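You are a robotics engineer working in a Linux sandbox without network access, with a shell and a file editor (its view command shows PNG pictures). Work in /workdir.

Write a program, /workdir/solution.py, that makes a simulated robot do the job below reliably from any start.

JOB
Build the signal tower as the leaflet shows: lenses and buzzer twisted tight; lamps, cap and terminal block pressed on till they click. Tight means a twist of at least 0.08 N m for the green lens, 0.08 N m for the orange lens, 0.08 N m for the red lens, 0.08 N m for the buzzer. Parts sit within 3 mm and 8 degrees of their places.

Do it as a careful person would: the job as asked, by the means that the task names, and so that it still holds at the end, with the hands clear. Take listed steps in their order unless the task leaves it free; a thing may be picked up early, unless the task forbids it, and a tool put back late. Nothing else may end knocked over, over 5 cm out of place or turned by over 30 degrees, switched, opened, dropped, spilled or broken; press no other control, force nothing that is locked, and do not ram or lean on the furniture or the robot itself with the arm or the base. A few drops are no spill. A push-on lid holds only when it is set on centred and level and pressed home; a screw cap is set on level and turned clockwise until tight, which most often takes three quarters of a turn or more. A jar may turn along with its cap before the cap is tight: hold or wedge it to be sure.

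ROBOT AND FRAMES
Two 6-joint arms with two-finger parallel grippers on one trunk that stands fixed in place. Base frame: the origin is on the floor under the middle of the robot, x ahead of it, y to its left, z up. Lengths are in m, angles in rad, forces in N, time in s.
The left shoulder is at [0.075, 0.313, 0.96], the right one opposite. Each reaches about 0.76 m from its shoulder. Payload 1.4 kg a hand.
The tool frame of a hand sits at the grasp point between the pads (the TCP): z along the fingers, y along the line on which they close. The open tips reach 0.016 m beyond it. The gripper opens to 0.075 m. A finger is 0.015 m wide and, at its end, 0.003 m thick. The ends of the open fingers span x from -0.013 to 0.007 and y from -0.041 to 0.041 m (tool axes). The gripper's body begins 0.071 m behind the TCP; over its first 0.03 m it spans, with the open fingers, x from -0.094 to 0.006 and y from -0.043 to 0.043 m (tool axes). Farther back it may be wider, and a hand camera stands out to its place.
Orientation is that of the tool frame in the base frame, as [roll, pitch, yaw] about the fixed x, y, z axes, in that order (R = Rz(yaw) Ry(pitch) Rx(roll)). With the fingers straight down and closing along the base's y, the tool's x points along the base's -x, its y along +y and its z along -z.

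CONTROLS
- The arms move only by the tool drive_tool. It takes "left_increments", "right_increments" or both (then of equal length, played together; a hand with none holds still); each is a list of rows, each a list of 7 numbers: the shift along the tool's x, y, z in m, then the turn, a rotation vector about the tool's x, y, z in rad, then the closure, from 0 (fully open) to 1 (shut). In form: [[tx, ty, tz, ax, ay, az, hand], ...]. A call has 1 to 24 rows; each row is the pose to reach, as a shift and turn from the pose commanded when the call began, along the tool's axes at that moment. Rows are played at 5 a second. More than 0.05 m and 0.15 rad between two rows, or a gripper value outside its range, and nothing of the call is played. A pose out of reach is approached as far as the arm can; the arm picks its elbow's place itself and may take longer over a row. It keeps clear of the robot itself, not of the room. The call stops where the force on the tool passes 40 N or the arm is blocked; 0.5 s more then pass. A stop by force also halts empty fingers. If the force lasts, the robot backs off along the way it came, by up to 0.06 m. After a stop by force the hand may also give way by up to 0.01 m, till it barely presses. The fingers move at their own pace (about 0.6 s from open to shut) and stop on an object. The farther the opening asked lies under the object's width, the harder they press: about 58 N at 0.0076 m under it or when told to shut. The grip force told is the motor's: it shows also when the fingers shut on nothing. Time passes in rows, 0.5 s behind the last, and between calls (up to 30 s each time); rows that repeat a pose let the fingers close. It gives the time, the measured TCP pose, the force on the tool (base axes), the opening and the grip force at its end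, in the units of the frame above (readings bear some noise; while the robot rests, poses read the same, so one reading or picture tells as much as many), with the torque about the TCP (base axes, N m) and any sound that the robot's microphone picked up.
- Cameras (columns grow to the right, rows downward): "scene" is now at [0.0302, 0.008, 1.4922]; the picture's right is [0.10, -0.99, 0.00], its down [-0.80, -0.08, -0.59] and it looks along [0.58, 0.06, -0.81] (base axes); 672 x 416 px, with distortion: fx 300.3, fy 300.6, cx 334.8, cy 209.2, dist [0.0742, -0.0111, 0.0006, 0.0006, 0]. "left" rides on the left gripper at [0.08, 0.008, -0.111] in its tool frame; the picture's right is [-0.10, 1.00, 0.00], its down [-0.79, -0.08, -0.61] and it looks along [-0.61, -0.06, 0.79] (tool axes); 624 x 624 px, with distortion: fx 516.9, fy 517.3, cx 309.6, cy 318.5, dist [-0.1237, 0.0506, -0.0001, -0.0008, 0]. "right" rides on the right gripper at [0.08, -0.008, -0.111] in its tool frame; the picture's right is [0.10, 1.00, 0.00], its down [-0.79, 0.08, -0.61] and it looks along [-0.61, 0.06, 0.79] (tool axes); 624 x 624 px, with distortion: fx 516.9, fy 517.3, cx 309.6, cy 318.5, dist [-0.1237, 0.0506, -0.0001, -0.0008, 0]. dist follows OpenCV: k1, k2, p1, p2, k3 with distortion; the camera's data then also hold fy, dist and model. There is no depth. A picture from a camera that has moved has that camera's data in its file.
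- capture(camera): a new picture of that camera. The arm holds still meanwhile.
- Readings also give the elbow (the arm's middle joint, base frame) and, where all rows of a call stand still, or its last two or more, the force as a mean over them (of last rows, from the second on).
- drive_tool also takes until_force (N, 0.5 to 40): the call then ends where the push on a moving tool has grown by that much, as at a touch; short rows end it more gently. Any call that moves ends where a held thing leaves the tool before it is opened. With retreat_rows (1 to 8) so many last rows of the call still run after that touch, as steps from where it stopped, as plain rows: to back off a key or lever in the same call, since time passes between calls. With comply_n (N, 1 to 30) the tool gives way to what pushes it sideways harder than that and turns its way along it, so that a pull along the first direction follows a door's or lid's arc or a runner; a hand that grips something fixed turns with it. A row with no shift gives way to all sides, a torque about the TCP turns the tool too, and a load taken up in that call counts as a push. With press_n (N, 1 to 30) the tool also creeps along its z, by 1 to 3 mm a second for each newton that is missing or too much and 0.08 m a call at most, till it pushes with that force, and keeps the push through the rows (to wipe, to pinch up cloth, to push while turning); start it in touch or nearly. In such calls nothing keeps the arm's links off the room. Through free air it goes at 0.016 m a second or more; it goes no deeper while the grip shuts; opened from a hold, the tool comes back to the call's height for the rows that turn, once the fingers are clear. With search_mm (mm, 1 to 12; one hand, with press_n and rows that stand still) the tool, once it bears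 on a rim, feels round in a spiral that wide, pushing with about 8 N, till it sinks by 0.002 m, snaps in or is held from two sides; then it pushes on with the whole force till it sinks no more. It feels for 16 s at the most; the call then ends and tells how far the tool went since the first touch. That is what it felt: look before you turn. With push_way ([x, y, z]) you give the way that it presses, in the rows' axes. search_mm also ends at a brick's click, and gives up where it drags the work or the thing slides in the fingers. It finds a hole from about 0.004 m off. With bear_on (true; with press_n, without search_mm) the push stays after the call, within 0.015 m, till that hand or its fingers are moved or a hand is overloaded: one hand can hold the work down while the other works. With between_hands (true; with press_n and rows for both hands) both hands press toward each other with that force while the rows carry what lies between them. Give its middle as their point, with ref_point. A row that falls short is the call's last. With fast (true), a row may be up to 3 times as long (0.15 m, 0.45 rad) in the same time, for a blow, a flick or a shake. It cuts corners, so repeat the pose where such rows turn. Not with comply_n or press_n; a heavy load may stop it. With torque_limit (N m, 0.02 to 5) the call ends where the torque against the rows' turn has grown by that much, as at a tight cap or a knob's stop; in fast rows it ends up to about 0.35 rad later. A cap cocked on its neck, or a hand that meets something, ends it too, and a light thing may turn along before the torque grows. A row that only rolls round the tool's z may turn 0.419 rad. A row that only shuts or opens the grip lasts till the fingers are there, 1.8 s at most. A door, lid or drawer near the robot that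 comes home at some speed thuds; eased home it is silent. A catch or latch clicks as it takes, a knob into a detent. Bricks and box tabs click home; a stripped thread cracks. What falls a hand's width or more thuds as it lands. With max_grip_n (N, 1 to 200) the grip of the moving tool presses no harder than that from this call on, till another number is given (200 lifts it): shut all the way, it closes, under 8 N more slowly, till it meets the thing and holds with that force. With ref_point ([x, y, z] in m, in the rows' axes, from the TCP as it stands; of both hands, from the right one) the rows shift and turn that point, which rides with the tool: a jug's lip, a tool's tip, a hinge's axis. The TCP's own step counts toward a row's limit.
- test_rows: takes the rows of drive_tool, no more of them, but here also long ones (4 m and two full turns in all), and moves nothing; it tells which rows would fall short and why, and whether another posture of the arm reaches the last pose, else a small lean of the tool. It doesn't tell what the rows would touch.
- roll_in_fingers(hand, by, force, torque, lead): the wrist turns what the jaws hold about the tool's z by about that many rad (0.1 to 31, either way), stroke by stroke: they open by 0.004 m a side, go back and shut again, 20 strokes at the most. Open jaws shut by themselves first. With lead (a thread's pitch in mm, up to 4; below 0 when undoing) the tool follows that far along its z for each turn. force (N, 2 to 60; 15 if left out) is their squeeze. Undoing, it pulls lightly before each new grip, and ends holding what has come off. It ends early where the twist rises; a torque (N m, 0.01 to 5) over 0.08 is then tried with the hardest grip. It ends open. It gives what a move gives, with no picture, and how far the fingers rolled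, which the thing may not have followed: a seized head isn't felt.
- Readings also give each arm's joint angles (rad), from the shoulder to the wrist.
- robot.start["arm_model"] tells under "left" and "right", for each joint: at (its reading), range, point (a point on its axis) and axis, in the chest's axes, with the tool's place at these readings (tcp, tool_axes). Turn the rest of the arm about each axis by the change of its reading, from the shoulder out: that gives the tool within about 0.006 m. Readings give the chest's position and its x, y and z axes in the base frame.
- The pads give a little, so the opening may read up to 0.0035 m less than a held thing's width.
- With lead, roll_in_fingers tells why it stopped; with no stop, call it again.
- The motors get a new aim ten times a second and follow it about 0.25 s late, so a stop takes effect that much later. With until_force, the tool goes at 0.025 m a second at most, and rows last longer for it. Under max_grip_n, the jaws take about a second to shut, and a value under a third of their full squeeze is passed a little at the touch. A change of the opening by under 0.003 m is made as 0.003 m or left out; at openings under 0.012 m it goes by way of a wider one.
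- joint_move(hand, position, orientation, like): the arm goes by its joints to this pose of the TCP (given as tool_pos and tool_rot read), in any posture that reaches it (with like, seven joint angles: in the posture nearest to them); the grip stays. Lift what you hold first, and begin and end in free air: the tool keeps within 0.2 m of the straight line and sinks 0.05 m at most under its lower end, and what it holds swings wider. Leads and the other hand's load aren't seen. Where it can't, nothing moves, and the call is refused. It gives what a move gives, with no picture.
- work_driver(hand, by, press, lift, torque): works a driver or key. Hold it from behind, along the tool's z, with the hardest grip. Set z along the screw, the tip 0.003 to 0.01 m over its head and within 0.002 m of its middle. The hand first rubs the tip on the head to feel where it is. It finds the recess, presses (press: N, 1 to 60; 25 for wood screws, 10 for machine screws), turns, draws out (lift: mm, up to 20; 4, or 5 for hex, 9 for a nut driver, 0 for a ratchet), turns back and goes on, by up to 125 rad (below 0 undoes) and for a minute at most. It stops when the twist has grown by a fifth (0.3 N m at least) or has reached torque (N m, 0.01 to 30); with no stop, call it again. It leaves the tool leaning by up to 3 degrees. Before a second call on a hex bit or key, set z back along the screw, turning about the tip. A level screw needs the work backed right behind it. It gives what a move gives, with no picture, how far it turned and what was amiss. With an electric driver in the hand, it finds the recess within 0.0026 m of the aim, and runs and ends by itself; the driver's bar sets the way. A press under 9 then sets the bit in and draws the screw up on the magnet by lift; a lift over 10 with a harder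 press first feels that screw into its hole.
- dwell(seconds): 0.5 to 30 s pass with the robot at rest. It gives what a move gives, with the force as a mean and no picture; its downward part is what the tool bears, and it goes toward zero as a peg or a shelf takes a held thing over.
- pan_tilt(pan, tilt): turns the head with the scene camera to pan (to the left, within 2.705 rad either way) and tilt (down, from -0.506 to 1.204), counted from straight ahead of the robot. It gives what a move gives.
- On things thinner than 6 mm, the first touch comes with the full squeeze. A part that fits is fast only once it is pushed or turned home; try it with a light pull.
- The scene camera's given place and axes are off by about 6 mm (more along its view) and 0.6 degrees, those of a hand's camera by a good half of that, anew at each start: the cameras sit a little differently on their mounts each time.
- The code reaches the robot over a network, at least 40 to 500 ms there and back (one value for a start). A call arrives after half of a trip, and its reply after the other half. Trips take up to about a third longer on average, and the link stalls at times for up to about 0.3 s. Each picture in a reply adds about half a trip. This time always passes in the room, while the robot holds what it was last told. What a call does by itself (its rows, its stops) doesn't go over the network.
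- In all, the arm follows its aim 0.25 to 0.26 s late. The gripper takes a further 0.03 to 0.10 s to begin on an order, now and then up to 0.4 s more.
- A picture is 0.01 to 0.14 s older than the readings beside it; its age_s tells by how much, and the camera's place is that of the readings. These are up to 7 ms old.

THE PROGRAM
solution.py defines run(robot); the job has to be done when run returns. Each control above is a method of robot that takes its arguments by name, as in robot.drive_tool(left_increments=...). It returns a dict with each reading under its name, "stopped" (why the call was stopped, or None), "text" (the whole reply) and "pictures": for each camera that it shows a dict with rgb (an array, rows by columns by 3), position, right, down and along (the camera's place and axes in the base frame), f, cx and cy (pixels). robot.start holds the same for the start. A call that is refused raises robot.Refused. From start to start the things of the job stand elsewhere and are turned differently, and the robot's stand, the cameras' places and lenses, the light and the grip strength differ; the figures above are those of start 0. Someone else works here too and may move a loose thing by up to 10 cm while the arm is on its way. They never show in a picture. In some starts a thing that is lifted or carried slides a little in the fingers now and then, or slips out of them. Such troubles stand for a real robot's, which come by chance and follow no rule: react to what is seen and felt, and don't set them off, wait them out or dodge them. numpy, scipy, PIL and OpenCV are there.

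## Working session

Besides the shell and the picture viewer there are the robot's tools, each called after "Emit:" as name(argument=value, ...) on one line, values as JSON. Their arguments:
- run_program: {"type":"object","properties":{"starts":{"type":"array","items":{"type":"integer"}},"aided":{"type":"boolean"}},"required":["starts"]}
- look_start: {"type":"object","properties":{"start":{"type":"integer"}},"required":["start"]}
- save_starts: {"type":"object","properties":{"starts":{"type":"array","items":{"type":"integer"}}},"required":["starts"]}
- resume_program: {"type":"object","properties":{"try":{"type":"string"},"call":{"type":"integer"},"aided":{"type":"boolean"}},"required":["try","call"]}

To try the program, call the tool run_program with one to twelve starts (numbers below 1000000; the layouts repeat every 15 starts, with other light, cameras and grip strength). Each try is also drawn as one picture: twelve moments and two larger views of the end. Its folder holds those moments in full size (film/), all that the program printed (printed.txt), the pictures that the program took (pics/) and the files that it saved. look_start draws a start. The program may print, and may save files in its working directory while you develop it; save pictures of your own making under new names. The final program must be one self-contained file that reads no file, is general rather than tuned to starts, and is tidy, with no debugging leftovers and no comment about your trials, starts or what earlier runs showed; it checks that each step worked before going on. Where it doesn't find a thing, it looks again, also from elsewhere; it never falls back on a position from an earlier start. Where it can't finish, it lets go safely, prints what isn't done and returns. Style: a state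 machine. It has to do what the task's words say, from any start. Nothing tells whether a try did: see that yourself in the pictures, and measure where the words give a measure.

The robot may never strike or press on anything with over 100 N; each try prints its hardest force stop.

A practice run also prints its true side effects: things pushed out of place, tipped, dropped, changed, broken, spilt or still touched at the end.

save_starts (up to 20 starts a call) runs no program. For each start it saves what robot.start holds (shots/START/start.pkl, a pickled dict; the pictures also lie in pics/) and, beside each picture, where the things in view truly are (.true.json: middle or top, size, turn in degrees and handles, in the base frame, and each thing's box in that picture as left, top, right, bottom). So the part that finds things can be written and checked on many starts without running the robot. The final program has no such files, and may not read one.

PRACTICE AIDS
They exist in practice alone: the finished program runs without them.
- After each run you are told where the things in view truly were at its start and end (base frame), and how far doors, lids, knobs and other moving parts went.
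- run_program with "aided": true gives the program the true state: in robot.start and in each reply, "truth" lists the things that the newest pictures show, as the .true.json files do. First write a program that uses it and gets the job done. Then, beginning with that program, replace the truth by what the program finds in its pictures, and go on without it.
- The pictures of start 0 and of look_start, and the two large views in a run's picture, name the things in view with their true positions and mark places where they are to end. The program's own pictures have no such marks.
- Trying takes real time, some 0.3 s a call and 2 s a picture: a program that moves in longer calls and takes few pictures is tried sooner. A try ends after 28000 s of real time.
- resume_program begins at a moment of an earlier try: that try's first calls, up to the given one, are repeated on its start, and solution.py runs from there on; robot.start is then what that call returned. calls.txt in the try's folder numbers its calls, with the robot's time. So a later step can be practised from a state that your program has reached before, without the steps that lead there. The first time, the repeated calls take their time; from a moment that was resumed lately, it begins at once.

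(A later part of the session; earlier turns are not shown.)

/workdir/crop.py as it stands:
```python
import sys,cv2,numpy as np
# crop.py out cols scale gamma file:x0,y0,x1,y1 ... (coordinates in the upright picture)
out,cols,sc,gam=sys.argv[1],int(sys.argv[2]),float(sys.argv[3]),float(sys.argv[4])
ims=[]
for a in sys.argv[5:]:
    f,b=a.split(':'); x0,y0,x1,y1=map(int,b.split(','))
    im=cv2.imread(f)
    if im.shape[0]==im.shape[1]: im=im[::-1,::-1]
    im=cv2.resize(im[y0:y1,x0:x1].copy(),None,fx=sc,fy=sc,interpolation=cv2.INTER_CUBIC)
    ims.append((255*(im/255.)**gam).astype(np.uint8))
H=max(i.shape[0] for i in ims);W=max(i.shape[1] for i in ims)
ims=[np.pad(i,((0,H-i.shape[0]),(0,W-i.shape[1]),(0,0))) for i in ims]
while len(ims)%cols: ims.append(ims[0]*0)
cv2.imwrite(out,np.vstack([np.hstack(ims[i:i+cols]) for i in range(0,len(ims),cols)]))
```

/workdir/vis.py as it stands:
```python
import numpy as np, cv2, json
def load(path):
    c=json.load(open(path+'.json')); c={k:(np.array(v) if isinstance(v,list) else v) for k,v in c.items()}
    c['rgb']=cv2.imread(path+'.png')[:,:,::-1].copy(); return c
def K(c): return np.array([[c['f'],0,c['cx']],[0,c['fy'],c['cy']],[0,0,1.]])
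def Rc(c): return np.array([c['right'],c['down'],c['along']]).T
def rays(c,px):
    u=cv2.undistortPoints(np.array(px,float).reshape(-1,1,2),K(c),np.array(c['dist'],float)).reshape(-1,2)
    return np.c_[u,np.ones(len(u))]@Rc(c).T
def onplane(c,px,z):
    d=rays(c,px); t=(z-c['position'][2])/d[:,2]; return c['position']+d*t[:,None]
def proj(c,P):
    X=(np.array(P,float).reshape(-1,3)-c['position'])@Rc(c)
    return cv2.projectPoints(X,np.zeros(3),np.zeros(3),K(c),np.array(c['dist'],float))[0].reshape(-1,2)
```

Emit:
run_program(starts=[0], aided=true)

```text
start 0: the program ran to its end; ended at 142 s after 117 calls; force stops 0; side effects: none; picture: runs/005_start0/film.png
truly, at the start (base frame, m): tower foot middle [0.528, 0.088, 0.765], turned 159.0 degrees; joint ring middle [0.44, -0.107, 0.769], turned -76.0 degrees; joint ring middle [0.483, -0.278, 0.769], turned -76.0 degrees; joint ring middle [0.517, -0.088, 0.769], turned -76.0 degrees; joint ring middle [0.561, -0.258, 0.769], turned -76.0 degrees; green lamp middle [0.474, 0.488, 0.774], turned -84.0 degrees; green lens middle [0.657, 0.33, 0.781], turned -84.0 degrees; orange lamp middle [0.492, 0.313, 0.774], turned -84.0 degrees; orange lens middle [0.563, 0.409, 0.781], turned -84.0 degrees; red lamp middle [0.483, 0.4, 0.774], turned -84.0 degrees; red lens middle [0.638, 0.505, 0.781], turned -84.0 degrees; buzzer middle [0.6, -0.067, 0.776], turned -76.0 degrees; tower cap middle [0.643, -0.238, 0.767], turned -76.0 degrees; terminal block middle [0.461, -0.192, 0.765], turned -76.0 degrees; tower fittings board middle [0.539, -0.173, 0.753], turned -76.0 degrees; tower parts board middle [0.563, 0.409, 0.75], turned -84.0 degrees
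truly, at the end (base frame, m): tower foot middle [0.523, 0.09, 0.765], turned 161.0 degrees; joint ring middle [0.438, -0.107, 0.769], turned -77.0 degrees; joint ring middle [0.483, -0.277, 0.769], turned -76.0 degrees; joint ring middle [0.517, -0.087, 0.769], turned -76.0 degrees; joint ring middle [0.56, -0.258, 0.769], turned -76.0 degrees; green lamp middle [0.474, 0.488, 0.774], turned -84.0 degrees; green lens middle [0.657, 0.33, 0.781], turned -84.0 degrees; orange lamp middle [0.492, 0.313, 0.774], turned -84.0 degrees; orange lens middle [0.565, 0.408, 0.781], turned -84.0 degrees; red lamp middle [0.484, 0.4, 0.774], turned -84.0 degrees; buzzer middle [0.598, -0.064, 0.776], turned -77.0 degrees; tower cap middle [0.644, -0.238, 0.767], turned -76.0 degrees; terminal block middle [0.462, -0.191, 0.765], turned -76.0 degrees; tower fittings board middle [0.539, -0.173, 0.753], turned -76.0 degrees; tower parts board middle [0.563, 0.409, 0.75], turned -84.0 degrees; signal tower leaflet middle [0.861, 0.069, 0.873], turned -91.0 degrees
-2.4] T [0.0, 0.11, 0.04] w 0.0547 15.8  
jm r 112.2 p [596.5 -66.3 876.1] err [-3.5  0.7 -1.9] [-2.   7.8  2.2] F [-5.5, -2.5, -1.5] T [0.03, -0.04, 0.02] w 0.0547 16.0  
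jm l 113.3 p [351.2 350.2 978.4] err [ 1.2  0.2 -1.6] [ 0.4 -1.  -5.4] F [5.4, 1.2, 1.6] T [0.05, -0.09, -0.09] w 0.0749 0.1  
to r 115.1 p [597.5 -66.8 800.3] err [-2.5  0.2  2.3] [0.4 2.3 0.2] F [-0.1, -0.2, 0.6] T [0.03, 0.05, 0.02] w 0.0547 15.5  
to r 117.3 p [598.9 -66.8 778.7] err [-1.1  0.2  2.7] [0.8 1.4 0.2] F [-6.4, -2.9, 2.0] T [-0.06, 0.09, -0.05] w 0.0547 15.9  
to r 119.0 p [599.1 -66.6 779.2] err [-0.9  0.4  3.2] [ 1.6 -0.4  0.2] F [-0.6, -0.5, -0.5] T [0.0, -0.05, -0.01] w 0.0749 0.0  
to r 120.4 p [598.2 -66.  871.1] err [-1.8  1.  -4.9] [-1.2  6.   2.2] F [-0.3, 1.2, -1.7] T [0.03, -0.07, 0.0] w 0.0749 0.2  
jm r 121.4 p [ 645.9 -248.3  858. ] err [  2.9 -10.3   2. ] [  2.3 -10.8 -16.4] F [3.1, -1.5, 1.2] T [0.02, 0.05, 0.01] w 0.0749 0.2  
to r 122.8 p [ 642.2 -238.6  815. ] err [-0.8 -0.6  4. ] [ 1.6 -2.8  1.6] F [0.8, -0.1, 1.0] T [0.01, 0.0, 0.01] w 0.0749 0.0  
to r 124.3 p [ 643.4 -238.3  779.7] err [ 0.4 -0.3  3.7] [ 1.8 -4.8  1.6] F [0.5, -0.4, 0.2] T [0.02, 0.04, 0.0] w 0.0749 0.1  
to r 127.5 p [ 643.4 -238.5  777.2] err [ 0.4 -0.5  1.2] [ 1.7 -3.8 -3.4] F [1.6, 0.2, -0.1] T [0.01, 0.08, -0.01] w 0.0544 16.9  
to r 129.5 p [ 640.2 -238.1  869.5] err [-2.8 -0.1 -6.5] [ 0.2 10.1 -2.4] F [-6.3, -0.7, -1.6] T [0.02, -0.06, 0.01] w 0.0544 16.8  
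jm l 130.7 p [450.9 119.6 953.9] err [ 0.9 -0.4  3.9] [-5.5 -6.2  1.2] F [-1.0, -0.3, 1.3] T [0.04, 0.11, 0.09] w 0.0749 0.1  
jm r 132.2 p [500.5   0.6 996. ] err [ 0.5  0.6 -4. ] [-7.   7.5 -3.9] F [2.4, 0.3, 1.1] T [-0.06, 0.05, -0.06] w 0.0544 16.2  
jm r 134.0 p [ 642.1 -239.3  877.1] err [-0.9 -1.3  1.1] [ 0.4 -1.   3.9] F [-8.3, -2.2, -1.1] T [0.01, -0.05, 0.02] w 0.0544 16.2  
jm l 135.1 p [350.5 350.1 978.5] err [ 0.5  0.1 -1.5] [ 1.5 -0.  -5. ] F [4.9, -0.3, 2.1] T [0.02, 0.03, 0.04] w 0.0749 0.0  
to r 137.1 p [ 642.3 -240.1  797.6] err [-0.7 -2.1  1.6] [ 0.8 -2.9  2. ] F [-0.5, 0.7, 1.5] T [-0.03, 0.0, 0.03] w 0.0544 16.3  
to r 139.3 p [ 643.8 -239.4  777.1] err [ 0.8 -1.4  3.1] [ 0.4 -7.   2.4] F [-1.4, 0.4, 1.3] T [-0.01, 0.03, 0.01] w 0.0544 16.4  
to r 140.5 p [ 644.8 -238.8  776.6] err [ 1.8 -0.8  2.6] [-0.1 -3.   2.3] F [-0.4, -1.1, 1.4] T [-0.03, 0.01, 0.0] w 0.0749 0.0  
to r 141.9 p [ 640.2 -238.5  869.3] err [-2.8 -0.5 -4.7] [-1.3  7.9  0.3] F [-0.3, -0.8, -1.3] T [0.02, -0.06, -0.02] w 0.0749 0.0
```

```bash
cd /workdir; head -6 runs/005_start0/printed.txt | cut -c1-200; grep -n -i "refused\|\['" runs/005_start0/printed.txt | cut -c1-250; ls runs/005_start0
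cat > lm.py <<'EOF'
import sys,pickle,cv2,numpy as np
# lm.py run cols scale filter...
log=pickle.load(open(sys.argv[1]+'/log.pkl','rb'))['log']; cols=int(sys.argv[2]); sc=float(sys.argv[3]); ims=[]
for i,e in enumerate(log):
    if any((f==str(i)) if f.isdigit() else (f in e['tag']) for f in sys.argv[4:]):
        im=e['pic']['rgb'][:,:,::-1]
        if e['cam']!='scene': im=im[::-1,::-1]
        im=cv2.resize(im.copy(),None,fx=sc,fy=sc,interpolation=cv2.INTER_AREA)
        cv2.putText(im,f"{i} {e['tag']} {e['read'].get(e['cam']+'_grip_width')}",(3,14),0,0.5,(255,0,255),1); ims.append(im)
H=max(i.shape[0] for i in ims);W=max(i.shape[1] for i in ims)
ims=[np.pad(i,((0,H-i.shape[0]),(0,W-i.shape[1]),(0,0))) for i in ims]
while len(ims)%cols: ims.append(ims[0]*0)
cv2.imwrite('tmp/a.png',np.vstack([np.hstack(ims[i:i+cols]) for i in range(0,len(ims),cols)]))
EOF
python3 lm.py runs/005_start0 3 0.7 under; cp tmp/a.png tmp/b.png; python3 lm.py runs/005_start0 4 0.6 shut held
```

```text
jm l 1.6 p [527.   83.8 872.7] err [-1.  -4.2  2.7] [-3.4 -6.2 -9.6] F [-3.9, 2.2, 0.4] T [0.0, 0.07, -0.06] w 0.0749 0.1  
to l 3.4 p [528.3  86.8 776.3] err [ 0.3 -1.2  3.3] [-2.1 -3.4 -2.6] F [-0.3, -0.3, 0.9] T [0.03, 0.05, 0.0] w 0.0749 0.0  
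to l 5.8 p [528.8  86.4 776.4] err [ 0.8 -1.6  3.4] [-6.4 -7.  -4.3] F [-1.8, -0.2, 0.6] T [-0.06, -0.01, -0.05] w 0.0558 34.7  
to l 8.4 p [523.2  88.3 778.3] err [ -4.8   0.3 -24.7] [ 0.7 29.3  4.2] F [4.4, -1.4, -8.8] T [-0.32, -0.11, 0.06] w 0.0558 34.7  
[{'name': 'tower foot', 'centre': [0.523, 0.09, 0.765], 'size': [0.15, 0.12, 0.051], 'yaw': 161.0, 'tilt': 0, 'foot_top_z': [0.74, 0.791]}]
to l 11.2 p [523.2  88.2 776.5] err [-4.8  0.2  3.5] [ 1.  28.   2.8] F [0.3, 0.6, 4.6] T [-0.23, 0.1, 0.01] w 0.0558 34.1  
calls.txt
film
film.png
log.pkl
pics
printed.txt
solution.py
```

View /workdir/tmp/a.png

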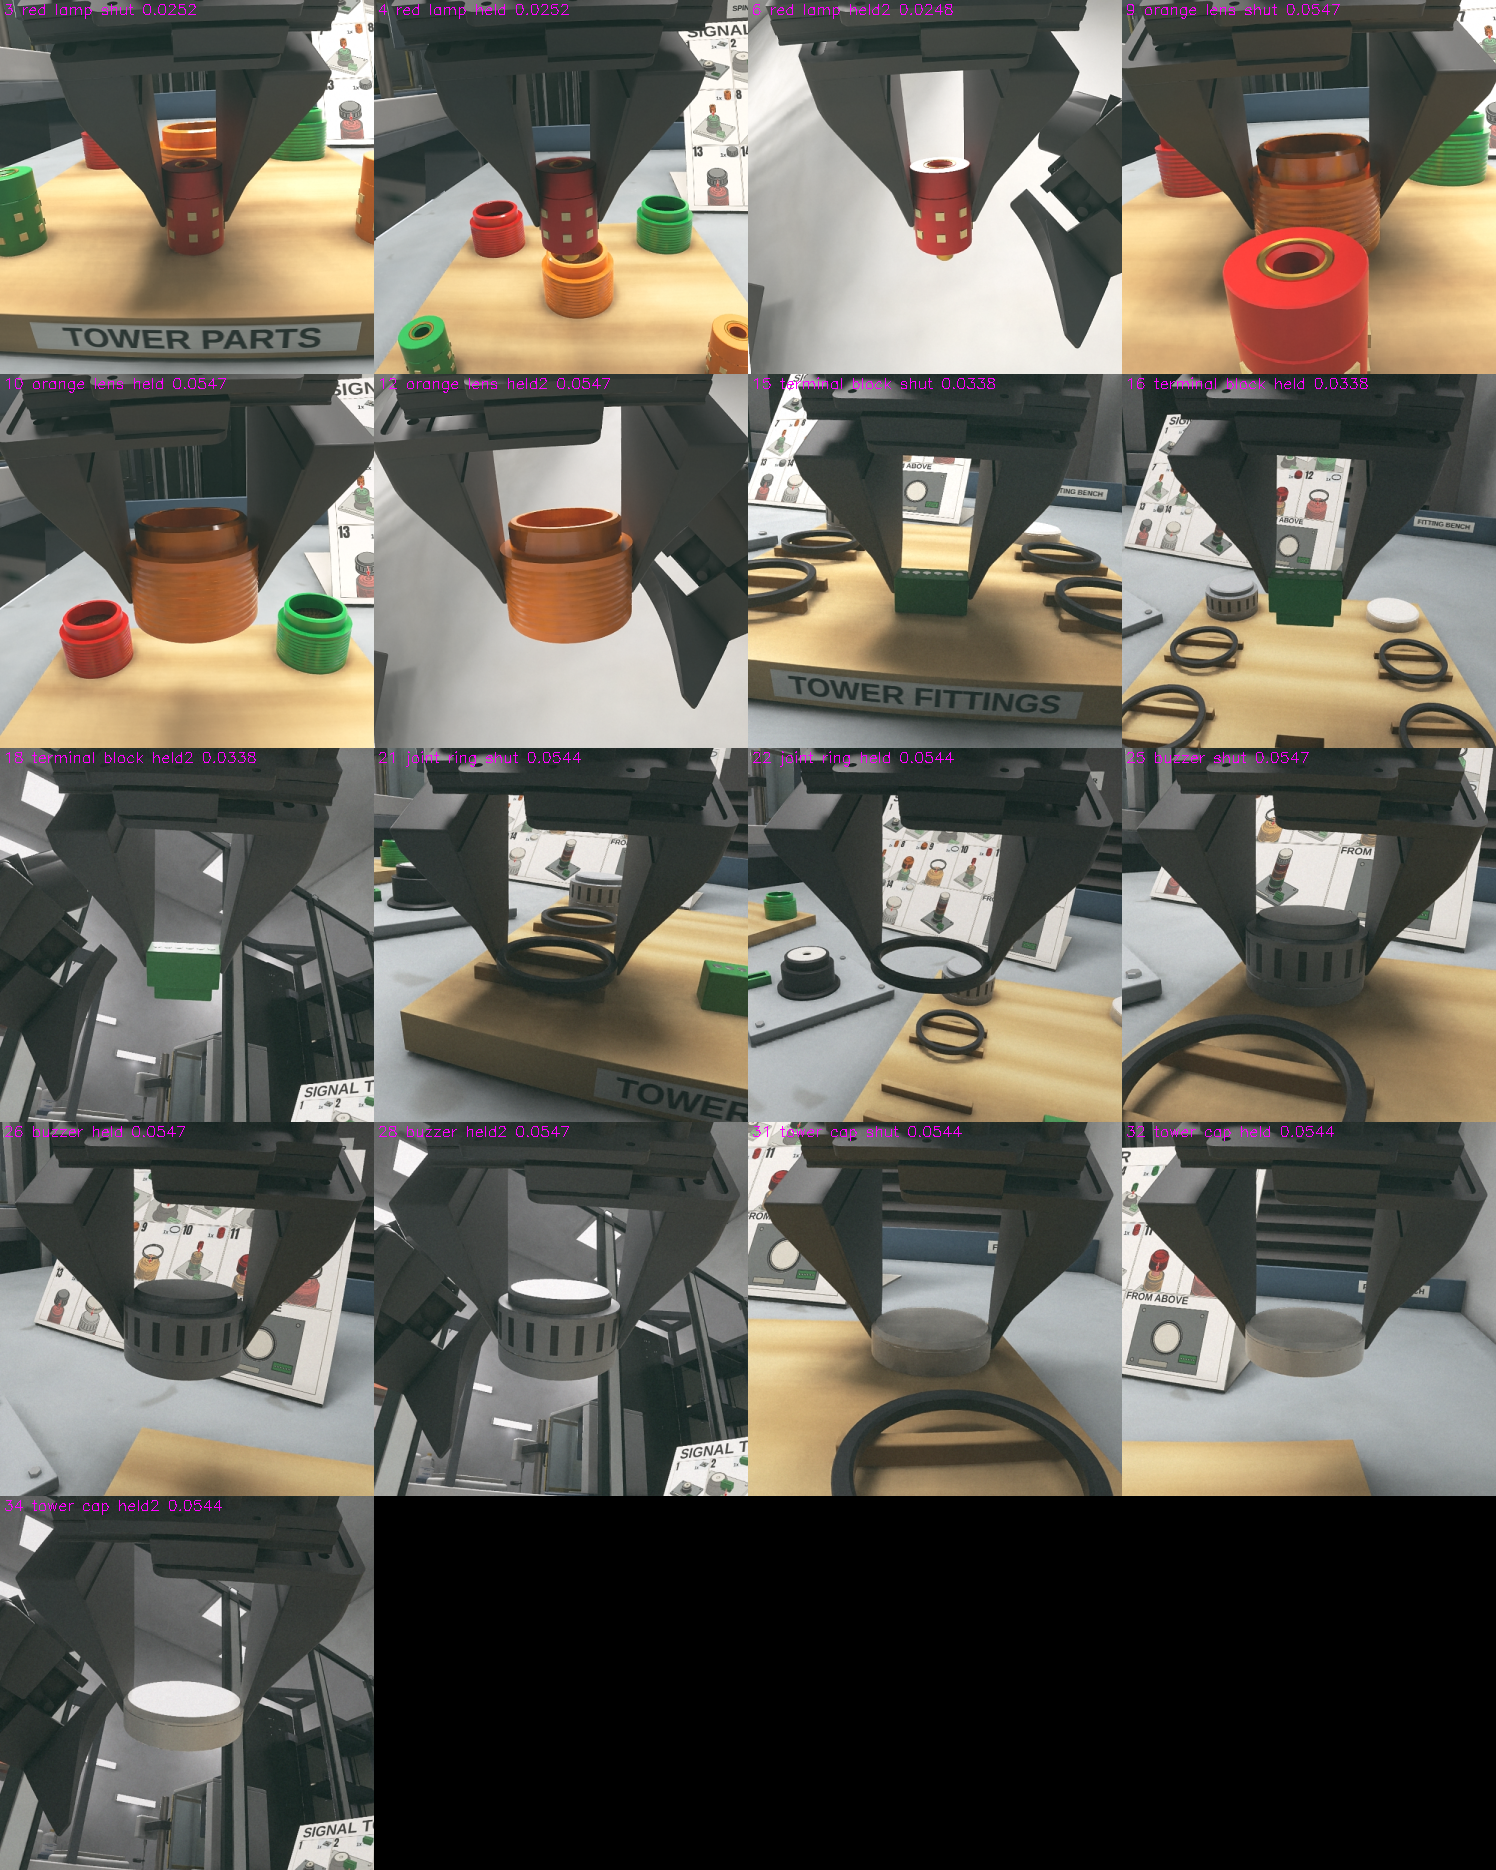

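View /workdir/tmp/b.png

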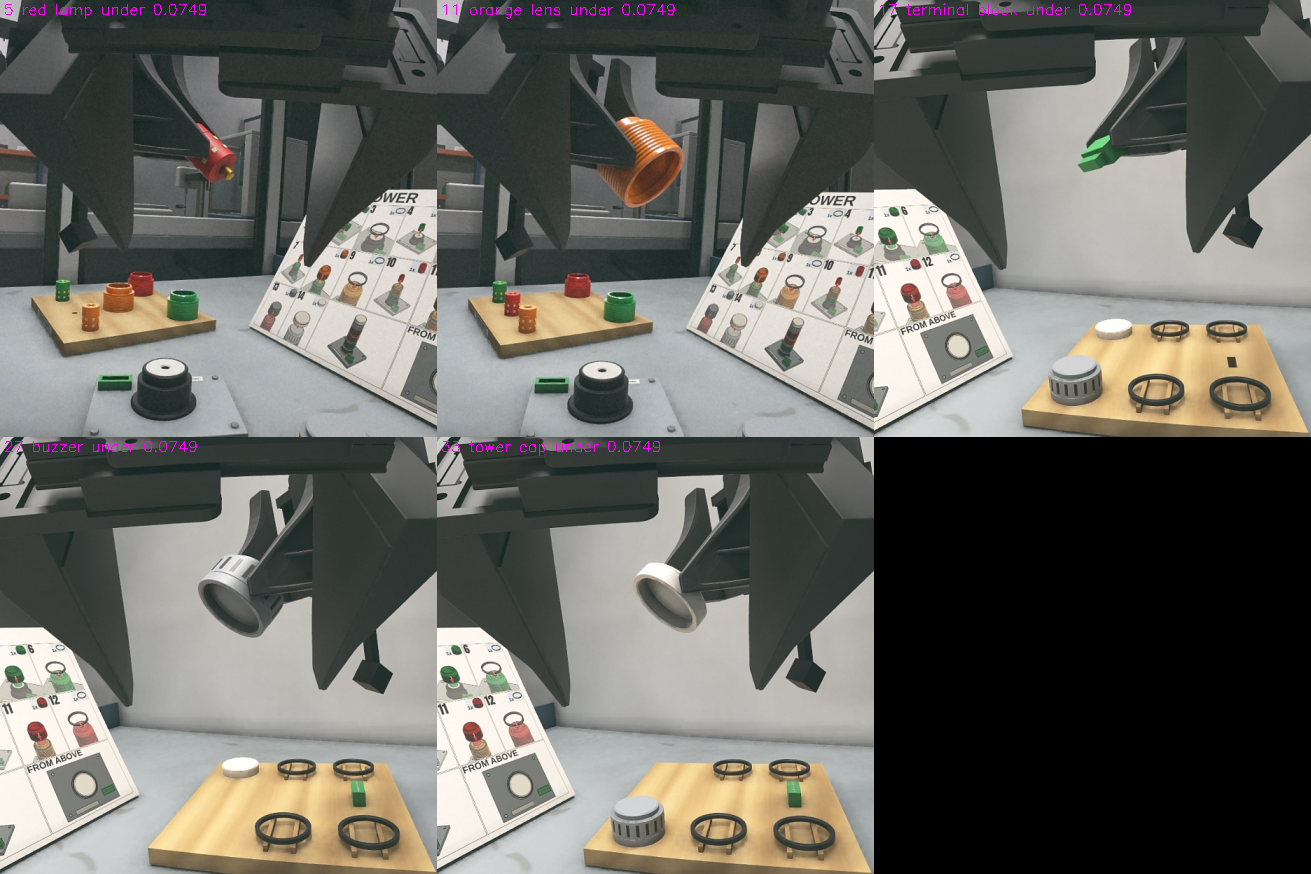

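```bash
cd /workdir; python3 - <<'EOF'
import pickle,cv2
log=pickle.load(open('runs/005_start0/log.pkl','rb'))['log']
for i in (13,14,16,17,18,5,11,27,33): cv2.imwrite(f'tmp/l{i}.png',log[i]['pic']['rgb'][:,:,::-1])
EOF
python3 crop.py tmp/b.png 3 4 0.7 runs/003_start0/pics/005_left.png:190,135,305,245 runs/003_start0/pics/005_left.png:490,470,605,570 runs/003_start0/pics/007_left.png:520,530,624,624 tmp/l17.png:270,170,385,270 tmp/l16.png:235,310,380,430 tmp/l13.png:240,420,390,540 tmp/l5.png:260,170,375,270 tmp/l11.png:240,180,365,300 tmp/l27.png:270,170,395,290
```

```text
(no output)
```

View /workdir/tmp/b.png

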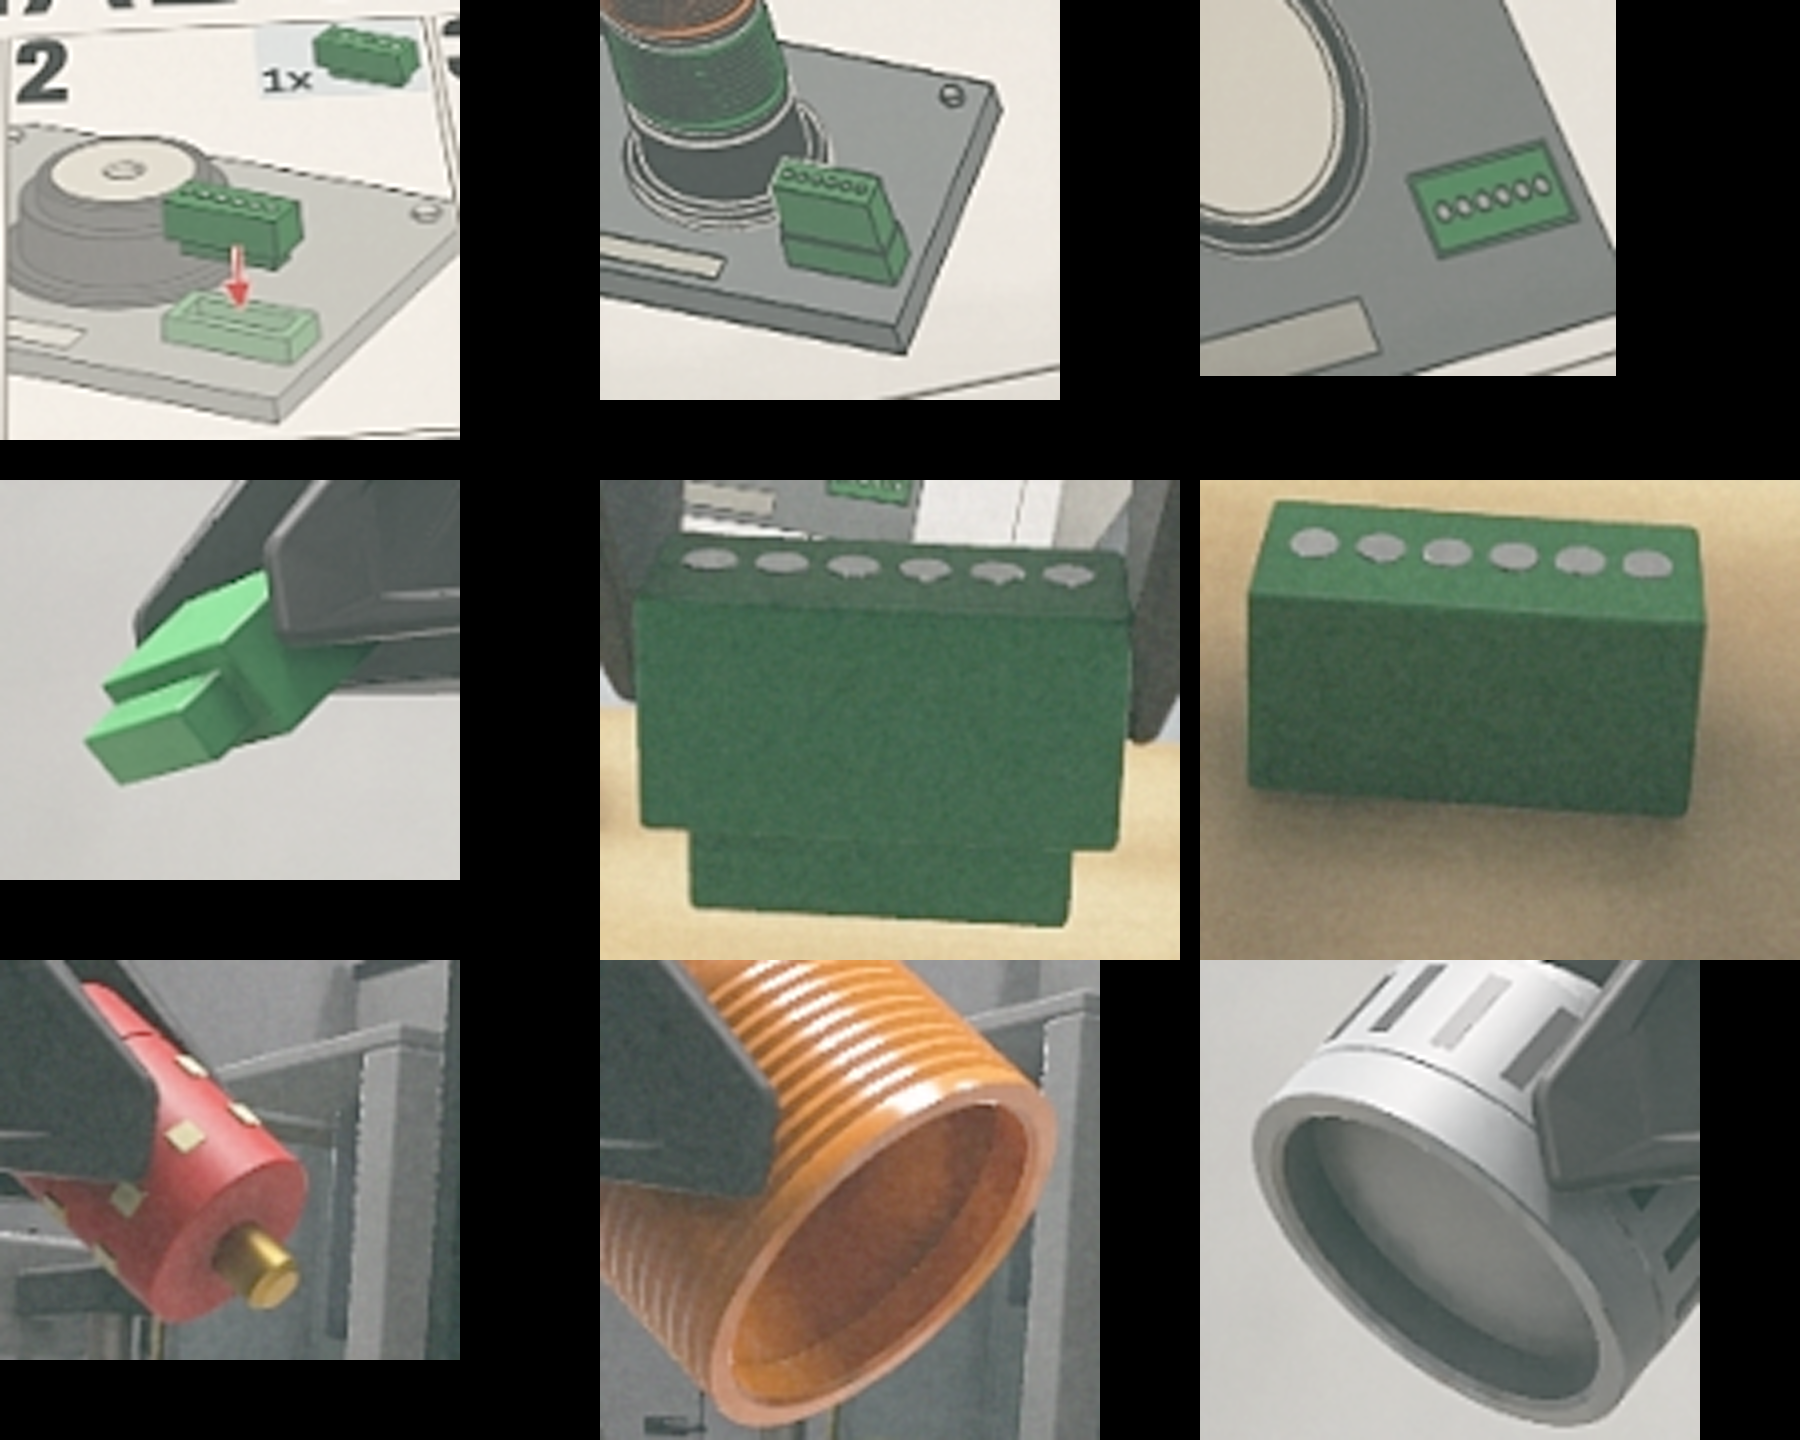

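```bash
cd /workdir; cat > meas.py <<'EOF'
"""dev tool: fit poses and free dimensions of edge models to pictures"""
import numpy as np, cv2, pickle
from scipy.spatial.transform import Rotation as Rot
from scipy.optimize import least_squares
from vis import load
np.set_printoptions(precision=2,suppress=True,linewidth=170)
class Cam:
    def __init__(s,pic):
        s.pic=pic; s.p=np.array(pic['position'],float); R=np.array([pic['right'],pic['down'],pic['along']]).T
        s.R=Rot.from_matrix(R).as_matrix(); s.img=cv2.GaussianBlur(pic['rgb'].astype(np.float32),(0,0),0.7)
    def proj(s,P):
        X=(P-s.p)@s.R; c=s.pic; x=X[:,0]/X[:,2]; y=X[:,1]/X[:,2]; r2=x*x+y*y; k1,k2,p1,p2,k3=c['dist']
        g=1+k1*r2+k2*r2*r2
        return np.c_[c['f']*(x*g+2*p1*x*y+p2*(r2+2*x*x))+c['cx'],c['fy']*(y*g+p1*(r2+2*y*y)+2*p2*x*y)+c['cy']]
def blocked(P,eye,solids,boxes=(),eps=3e-4):
    d=eye-P; out=np.zeros(len(P),bool)
    a=d[:,0]**2+d[:,1]**2+1e-12; b=(P[:,0]*d[:,0]+P[:,1]*d[:,1])/a; c=(P[:,0]**2+P[:,1]**2)/a
    for ri,ro,z0,z1 in solids:
        t0=(z0+eps-P[:,2])/d[:,2]; t1=(z1-eps-P[:,2])/d[:,2]
        q=np.sqrt(np.maximum(b*b-c+(ro-eps)**2/a,0))
        lo=np.maximum(np.maximum(np.minimum(t0,t1),-b-q),0); hi=np.minimum(np.maximum(t0,t1),-b+q)
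        hit=lo<hi
        if ri>0:
            q=np.sqrt(np.maximum(b*b-c+(ri+eps)**2/a,0)); hit&=~((-b-q<=lo)&(hi<=-b+q))
        out|=hit
    for l,h in boxes:
        t0=(np.array(l)+eps-P)/d; t1=(np.array(h)-eps-P)/d
        out|=np.maximum(np.minimum(t0,t1).max(1),0)<np.maximum(t0,t1).min(1)
    return out
def pts(m,eye):
    P=[];T=[];I=[]; k=0
    a0=np.arctan2(eye[1],eye[0])
    for e in m['edges']:
        if e[0]=='c':
            r,z=e[1:3]; lo,hi=e[3] if len(e)>3 else (0,180)
            a=np.linspace(-np.pi,np.pi,90,endpoint=False); a=a[(np.abs(np.degrees(a))>=lo)&(np.abs(np.degrees(a))<=hi)]+a0
            p=np.c_[r*np.cos(a),r*np.sin(a),z+0*a]; t=np.c_[-np.sin(a),np.cos(a),0*a]
        elif e[0]=='w':
            r,z0,z1=e[1:]; h=np.arccos(r/np.hypot(*eye[:2])); z=np.linspace(z0,z1,14)[1:-1]
            p=np.vstack([np.c_[r*np.cos(a0+s*h)+0*z,r*np.sin(a0+s*h)+0*z,z] for s in(1,-1)]); t=np.tile([0,0,1.],(len(p),1))
        else:
            A,B=np.array(e[1]),np.array(e[2]); u=np.linspace(0.12,0.88,10)[:,None]; p=A+(B-A)*u; t=np.tile((B-A)/np.linalg.norm(B-A),(10,1))
        P.append(p);T.append(t);I.append(np.full(len(p),k));k+=1
    return np.vstack(P),np.vstack(T),np.concatenate(I)
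def search(cam,uv,n,S,gmin=2.0):
    s=np.arange(-S-1,S+1.01,0.5); t=np.c_[-n[:,1],n[:,0]]; prof=0
    for o in(-1,0,1):
        q=(uv+o*t)[:,None]+s[None,:,None]*n[:,None]; prof=prof+cv2.remap(cam.img,q[...,0].astype('f4'),q[...,1].astype('f4'),cv2.INTER_LINEAR)/3
    g=np.linalg.norm(prof[:,2:]-prof[:,:-2],axis=2); s=s[1:-1]
    pk=(g[:,1:-1]>=g[:,2:])&(g[:,1:-1]>g[:,:-2]); sc=np.where(pk,np.sqrt(g[:,1:-1])*np.exp(-0.5*(s[1:-1]/(0.7*S))**2),0)
    j=sc.argmax(1)+1; i=np.arange(len(uv)); a,b,c=g[i,j-1],g[i,j],g[i,j+1]
    off=s[j]+0.25*(a-c)/np.minimum(a-2*b+c,-1e-6)
    return off,(sc.max(1)>0)&(b>gmin)
def fit(model,dims,free,views,Ss=(12,8,5,3,2,2),verbose=True):
    """views: list of dict(cam,t,R,[mask])"""
    dims=dict(dims)
    for S in Ss:
        obs=[]; m=model(dims)
        for v in views:
            cam=v['cam']; eye=v['R'].T@(cam.p-v['t']); P,T,I=pts(m,eye)
            ok=~blocked(P,eye,m.get('solids',()),m.get('boxes',()))
            uv=cam.proj(P@v['R'].T+v['t']); d=cam.proj((P+1e-4*T)@v['R'].T+v['t'])-uv; d/=np.linalg.norm(d,axis=1)[:,None]; n=np.c_[d[:,1],-d[:,0]]
            ok&=(uv>4).all(1)&(uv<620).all(1)
            if 'mask' in v: ok&=v['mask'](623-uv)
            off,good=search(cam,uv,n,S); v['vis']=uv[ok]; ok&=good; v['found']=(uv+off[:,None]*n)[ok]
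            obs.append((eye,ok,v['found'],n[ok],I[ok]))
        def unpack(x):
            D=dict(dims); D.update({k:dims[k]+x[i]*1e-3 for i,k in enumerate(free)}); x=x[len(free):].reshape(-1,6)
            return D,[(v['t']+y[:3]*1e-3,Rot.from_rotvec(y[3:]*0.02).as_matrix()@v['R']) for v,y in zip(views,x)]
        def res(x):
            D,po=unpack(x); m=model(D); r=[]
            for v,(t,R),(eye,ok,q,n,I) in zip(views,po,obs):
                P=pts(m,eye)[0][ok]; r.append(((v['cam'].proj(P@R.T+t)-q)*n).sum(1))
            return np.concatenate(r+[x[:len(free)]*(3 if S>4 else 0.2),x[len(free):]*0.1])
        x=least_squares(res,np.zeros(len(free)+6*len(views)),loss='cauchy',f_scale=max(S/5,0.4),max_nfev=12).x
        r=res(x); dims,po=unpack(x)
        for v,(t,R) in zip(views,po): v['t'],v['R']=t,R
    if verbose:
        I=np.concatenate([o[4] for o in obs]); r=r[:len(I)]
        print({k:round(dims[k]*1e3,2) for k in free}); print(' edge med|r|',[(int(k),round(float(np.median(np.abs(r[I==k]))),2)) for k in np.unique(I)])
    return dims
def draw(views,out='tmp/a.png',size=500,cols=3):
    ims=[]
    for v in views:
        im=v['cam'].pic['rgb'][::-1,::-1,::-1]; im=(255*(im/255.)**0.75).astype('u1'); uv=623-v['vis']; c=(uv.min(0)+uv.max(0))/2; h=np.ptp(uv,axis=0).max()/2+15; k=size/2/h
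        M=np.array([[k,0,size/2-k*c[0]],[0,k,size/2-k*c[1]]]); im=cv2.warpAffine(im,M,(size,size),flags=cv2.INTER_CUBIC)
        for q in uv@M[:,:2].T+M[:,2]: cv2.circle(im,(int(q[0]*16),int(q[1]*16)),14,(255,255,0),-1,cv2.LINE_AA,4)
        ims.append(im)
    while len(ims)%cols: ims.append(ims[0]*0)
    cv2.imwrite(out,np.vstack([np.hstack(ims[i:i+cols]) for i in range(0,len(ims),cols)]))
def view(pic,t,yaw=0,px=None,ref=(0,0,0),**k):
    """px: upright-picture pixel where the point ref of the object lies"""
    cam=Cam(pic); t=np.array(t,float); R=Rot.from_euler('z',yaw,degrees=True).as_matrix(); v=dict(cam=cam,t=t,R=R,t0=t.copy(),R0=R,**k)
    if px is not None:
        P=t+R@np.array(ref); z=((P-cam.p)@cam.R)[2]
        for i in range(4):
            e=(623-np.array(px))-cam.proj(P[None])[0]; dP=cam.R@np.r_[e*z/517,0]; P=P+dP; v['t']=v['t']+dP
    return v
def report(views):
    for v in views: print('  dt',(v['t']-v['t0'])*1e3,'rot deg',np.degrees(Rot.from_matrix(v['R']@v['R0'].T).as_rotvec()))
def box_edges(l,h,which='tv'):
    e=[];c=[(l[0],l[1]),(h[0],l[1]),(h[0],h[1]),(l[0],h[1])]
    for i in range(4):
        a,b=c[i],c[(i+1)%4]
        if 't' in which: e.append(('l',(*a,h[2]),(*b,h[2])))
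        if 'b' in which: e.append(('l',(*a,l[2]),(*b,l[2])))
        if 'v' in which: e.append(('l',(*a,l[2]),(*a,h[2])))
    return e
LOG=pickle.load(open('runs/005_start0/log.pkl','rb'))['log']
EOF
cat > m1.py <<'EOF'
from meas import *
def foot(d):
    return dict(edges=[('c',d['disc'],0),('c',d['cs'],0),('c',d['hole'],-d['csd']),('c',d['neck']-d['ch'],0,(110,180)),('w',d['neck'],-d['nh'],-0.001),('c',0.028,-d['nh']),('w',0.028,-d['fl'],-d['nh']),('c',d['fr'],-d['fb'],(0,75))],
      solids=[(0.004,d['neck'],-d['nh'],-0.001),(0,0.028,-d['fl'],-d['nh']),(0,d['fr'],-d['fb'],-d['fl'])])
D=dict(disc=0.020,cs=0.0054,hole=0.0042,csd=0.0012,neck=0.0238,ch=0.001,nh=0.012,fl=0.036,fr=0.033,fb=0.041)
t=[0.528,0.088,0.791]
V=[view(load('runs/003_start0/pics/014_left'),t,px=(335,411)),view(load('runs/003_start0/pics/012_left'),t,px=(344,583)),view(load('runs/004_start0/pics/038_left'),t,px=(334,483)),view(load('runs/004_start0/pics/040_left'),t,px=(316,267))]
D=fit(foot,D,list(D),V); D=fit(foot,D,list(D),V,Ss=(4,3,2,2)); report(V); draw(V,size=600,cols=2)
EOF
python3 m1.py
```

```text
{'disc': np.float64(20.02), 'cs': np.float64(4.23), 'hole': np.float64(4.23), 'csd': np.float64(0.02), 'neck': np.float64(23.62), 'ch': np.float64(0.25), 'nh': np.float64(10.27), 'fl': np.float64(35.72), 'fr': np.float64(33.95), 'fb': np.float64(37.45)}
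 edge med|r| [(0, 0.82), (1, 0.13), (2, 0.16), (3, 0.48), (4, 0.18), (5, 0.28), (6, 0.34), (7, 0.18)]
{'disc': np.float64(20.32), 'cs': np.float64(4.21), 'hole': np.float64(4.21), 'csd': np.float64(0.02), 'neck': np.float64(23.68), 'ch': np.float64(0.63), 'nh': np.float64(10.32), 'fl': np.float64(35.32), 'fr': np.float64(34.3), 'fb': np.float64(37.33)}
 edge med|r| [(0, 0.59), (1, 0.17), (2, 0.16), (3, 0.3), (4, 0.22), (5, 0.43), (6, 0.51), (7, 0.27)]
  dt [-2.66 -3.02  0.42] rot deg [ -1.23  -1.7  -45.09]
  dt [-2.86 -4.76  0.65] rot deg [-1.82 -0.86 -0.46]
  dt [-1.1  -2.97 -0.43] rot deg [0.24 2.1  0.46]
  dt [-4.99  1.08  1.37] rot deg [-1.02 -0.64 47.04]
```

View /workdir/tmp/a.png

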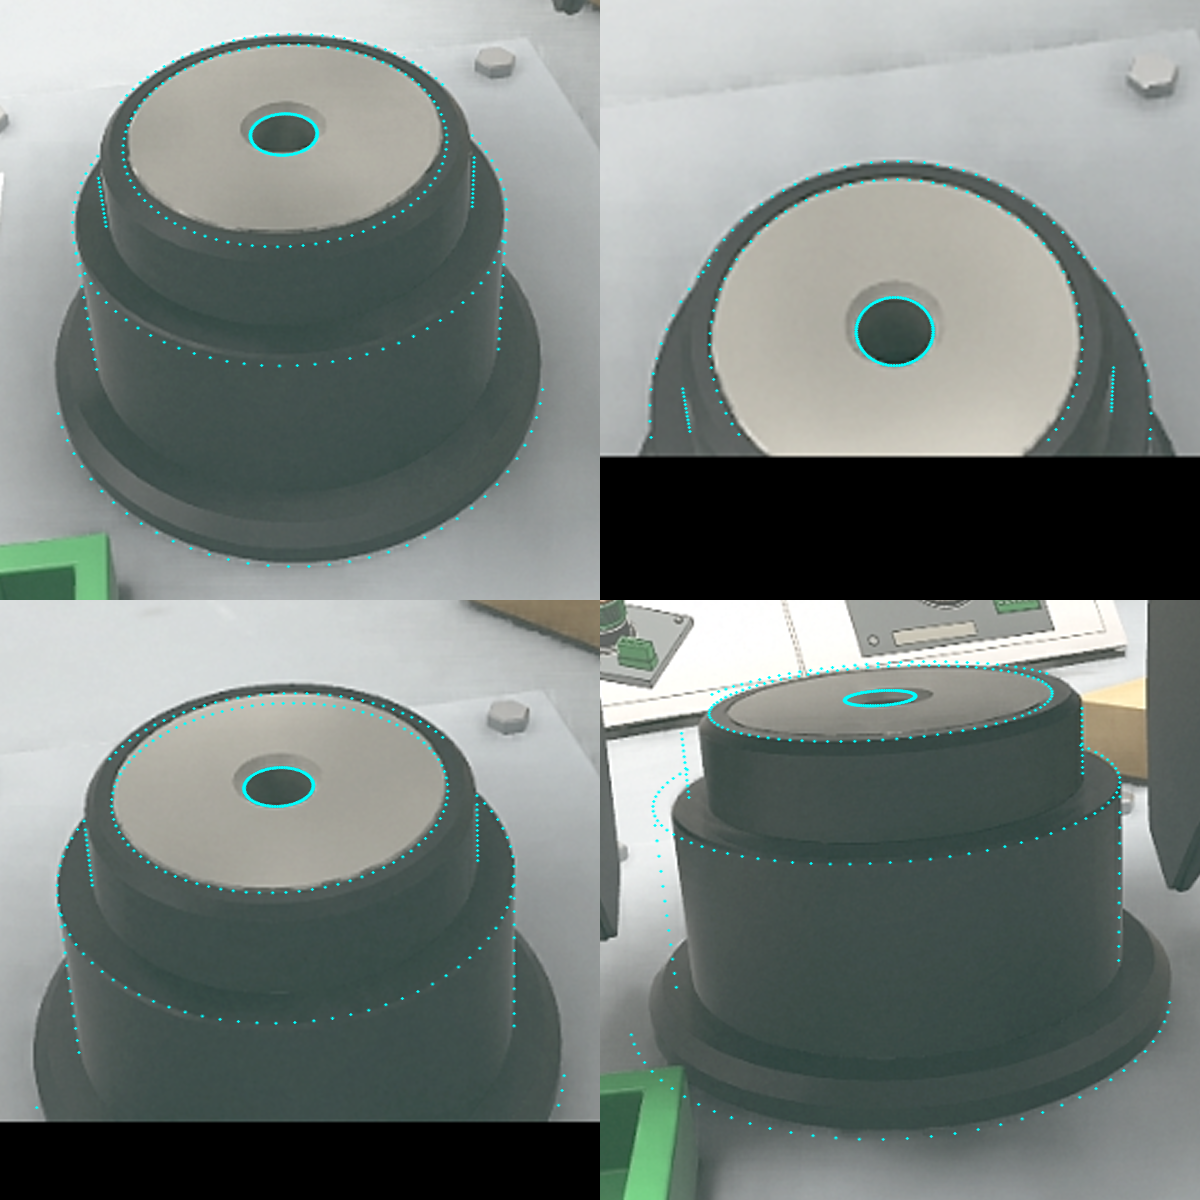

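```bash
cd /workdir; python3 - <<'EOF'
s=open('meas.py').read()
s=s.replace("a=np.linspace(-np.pi,np.pi,90,endpoint=False);","a=np.linspace(-np.pi,np.pi,e[4] if len(e)>4 else 90,endpoint=False);")
s=s.replace("x[len(free):]*0.1])","x[len(free):]*np.tile([.1,.1,.1,.1,.1,0.1 if any(e[0]=='l' for e in m['edges']) else 100],len(views))])")
s=s.replace("{k:round(dims[k]*1e3,2)","{k:round(float(dims[k])*1e3,2)")
s=s.replace("def fit(model,dims,free,views,Ss=(12,8,5,3,2,2),verbose=True):","def fit(model,dims,free,views,Ss=(12,12,8,8,5,5,3,2,2),verbose=True):")
open('meas.py','w').write(s)
EOF
cat > m1.py <<'EOF'
from meas import *
def foot(d):
    e=[('c',d['disc'],0),('c',d['neck']-d['ch'],0,(130,180)),('w',d['neck'],-d['nh'],-0.001),('c',0.028,-d['nh'],(90,180)),('w',0.028,-d['fl'],-d['nh']),('c',d['fr'],-d['fb'],(0,75))]
    if d['all']: e+=[('c',d['cs'],0,(0,180),24),('c',d['hole'],-d['csd'],(60,180),24)]
    return dict(edges=e,solids=[(0.005,d['neck'],-d['nh'],-0.001),(0,0.028,-d['fl'],-d['nh']),(0,d['fr'],-d['fb'],-d['fl'])])
D=dict(disc=0.0198,cs=0.0054,hole=0.0042,csd=0.0012,neck=0.0235,ch=0.001,nh=0.011,fl=0.035,fr=0.034,fb=0.039,all=0)
t=[0.528,0.088,0.791]
V=[view(load('runs/003_start0/pics/014_left'),t,px=(335,411)),view(load('runs/003_start0/pics/012_left'),t,px=(344,583)),view(load('runs/004_start0/pics/038_left'),t,px=(334,483)),view(load('runs/004_start0/pics/040_left'),t,px=(319,267))]
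D=fit(foot,D,['disc','neck','ch','nh','fr','fb'],V,Ss=(20,16,12,12,8,8,5,5,3)); D['all']=1;D=fit(foot,D,['disc','neck','ch','nh','fr','fb','cs','hole','csd'],V,Ss=(3,3,2,2)); report(V); draw(V,size=450,cols=4)
EOF
python3 m1.py
```

```text
{'disc': 22.29, 'neck': 23.59, 'ch': 1.25, 'nh': 11.35, 'fr': 33.72, 'fb': 39.11}
 edge med|r| [(0, 0.41), (1, 0.32), (2, 0.42), (3, 0.55), (4, 0.21), (5, 0.31)]
{'disc': 22.2, 'neck': 23.53, 'ch': 1.37, 'nh': 11.37, 'fr': 33.87, 'fb': 38.78, 'cs': 5.43, 'hole': 4.22, 'csd': 1.19}
 edge med|r| [(0, 0.13), (1, 0.09), (2, 0.26), (3, 0.38), (4, 0.18), (5, 0.11), (6, 0.14), (7, 0.14)]
  dt [-2.34 -3.18  1.34] rot deg [-1.03  0.27  0.02]
  dt [ 13.26 -13.52 -22.5 ] rot deg [ -8.32 -11.86  -0.  ]
  dt [-1.82 -2.56  1.2 ] rot deg [-0.83  0.19  0.  ]
  dt [-1.71 -1.77  0.63] rot deg [-0.87  0.1   0.01]
```

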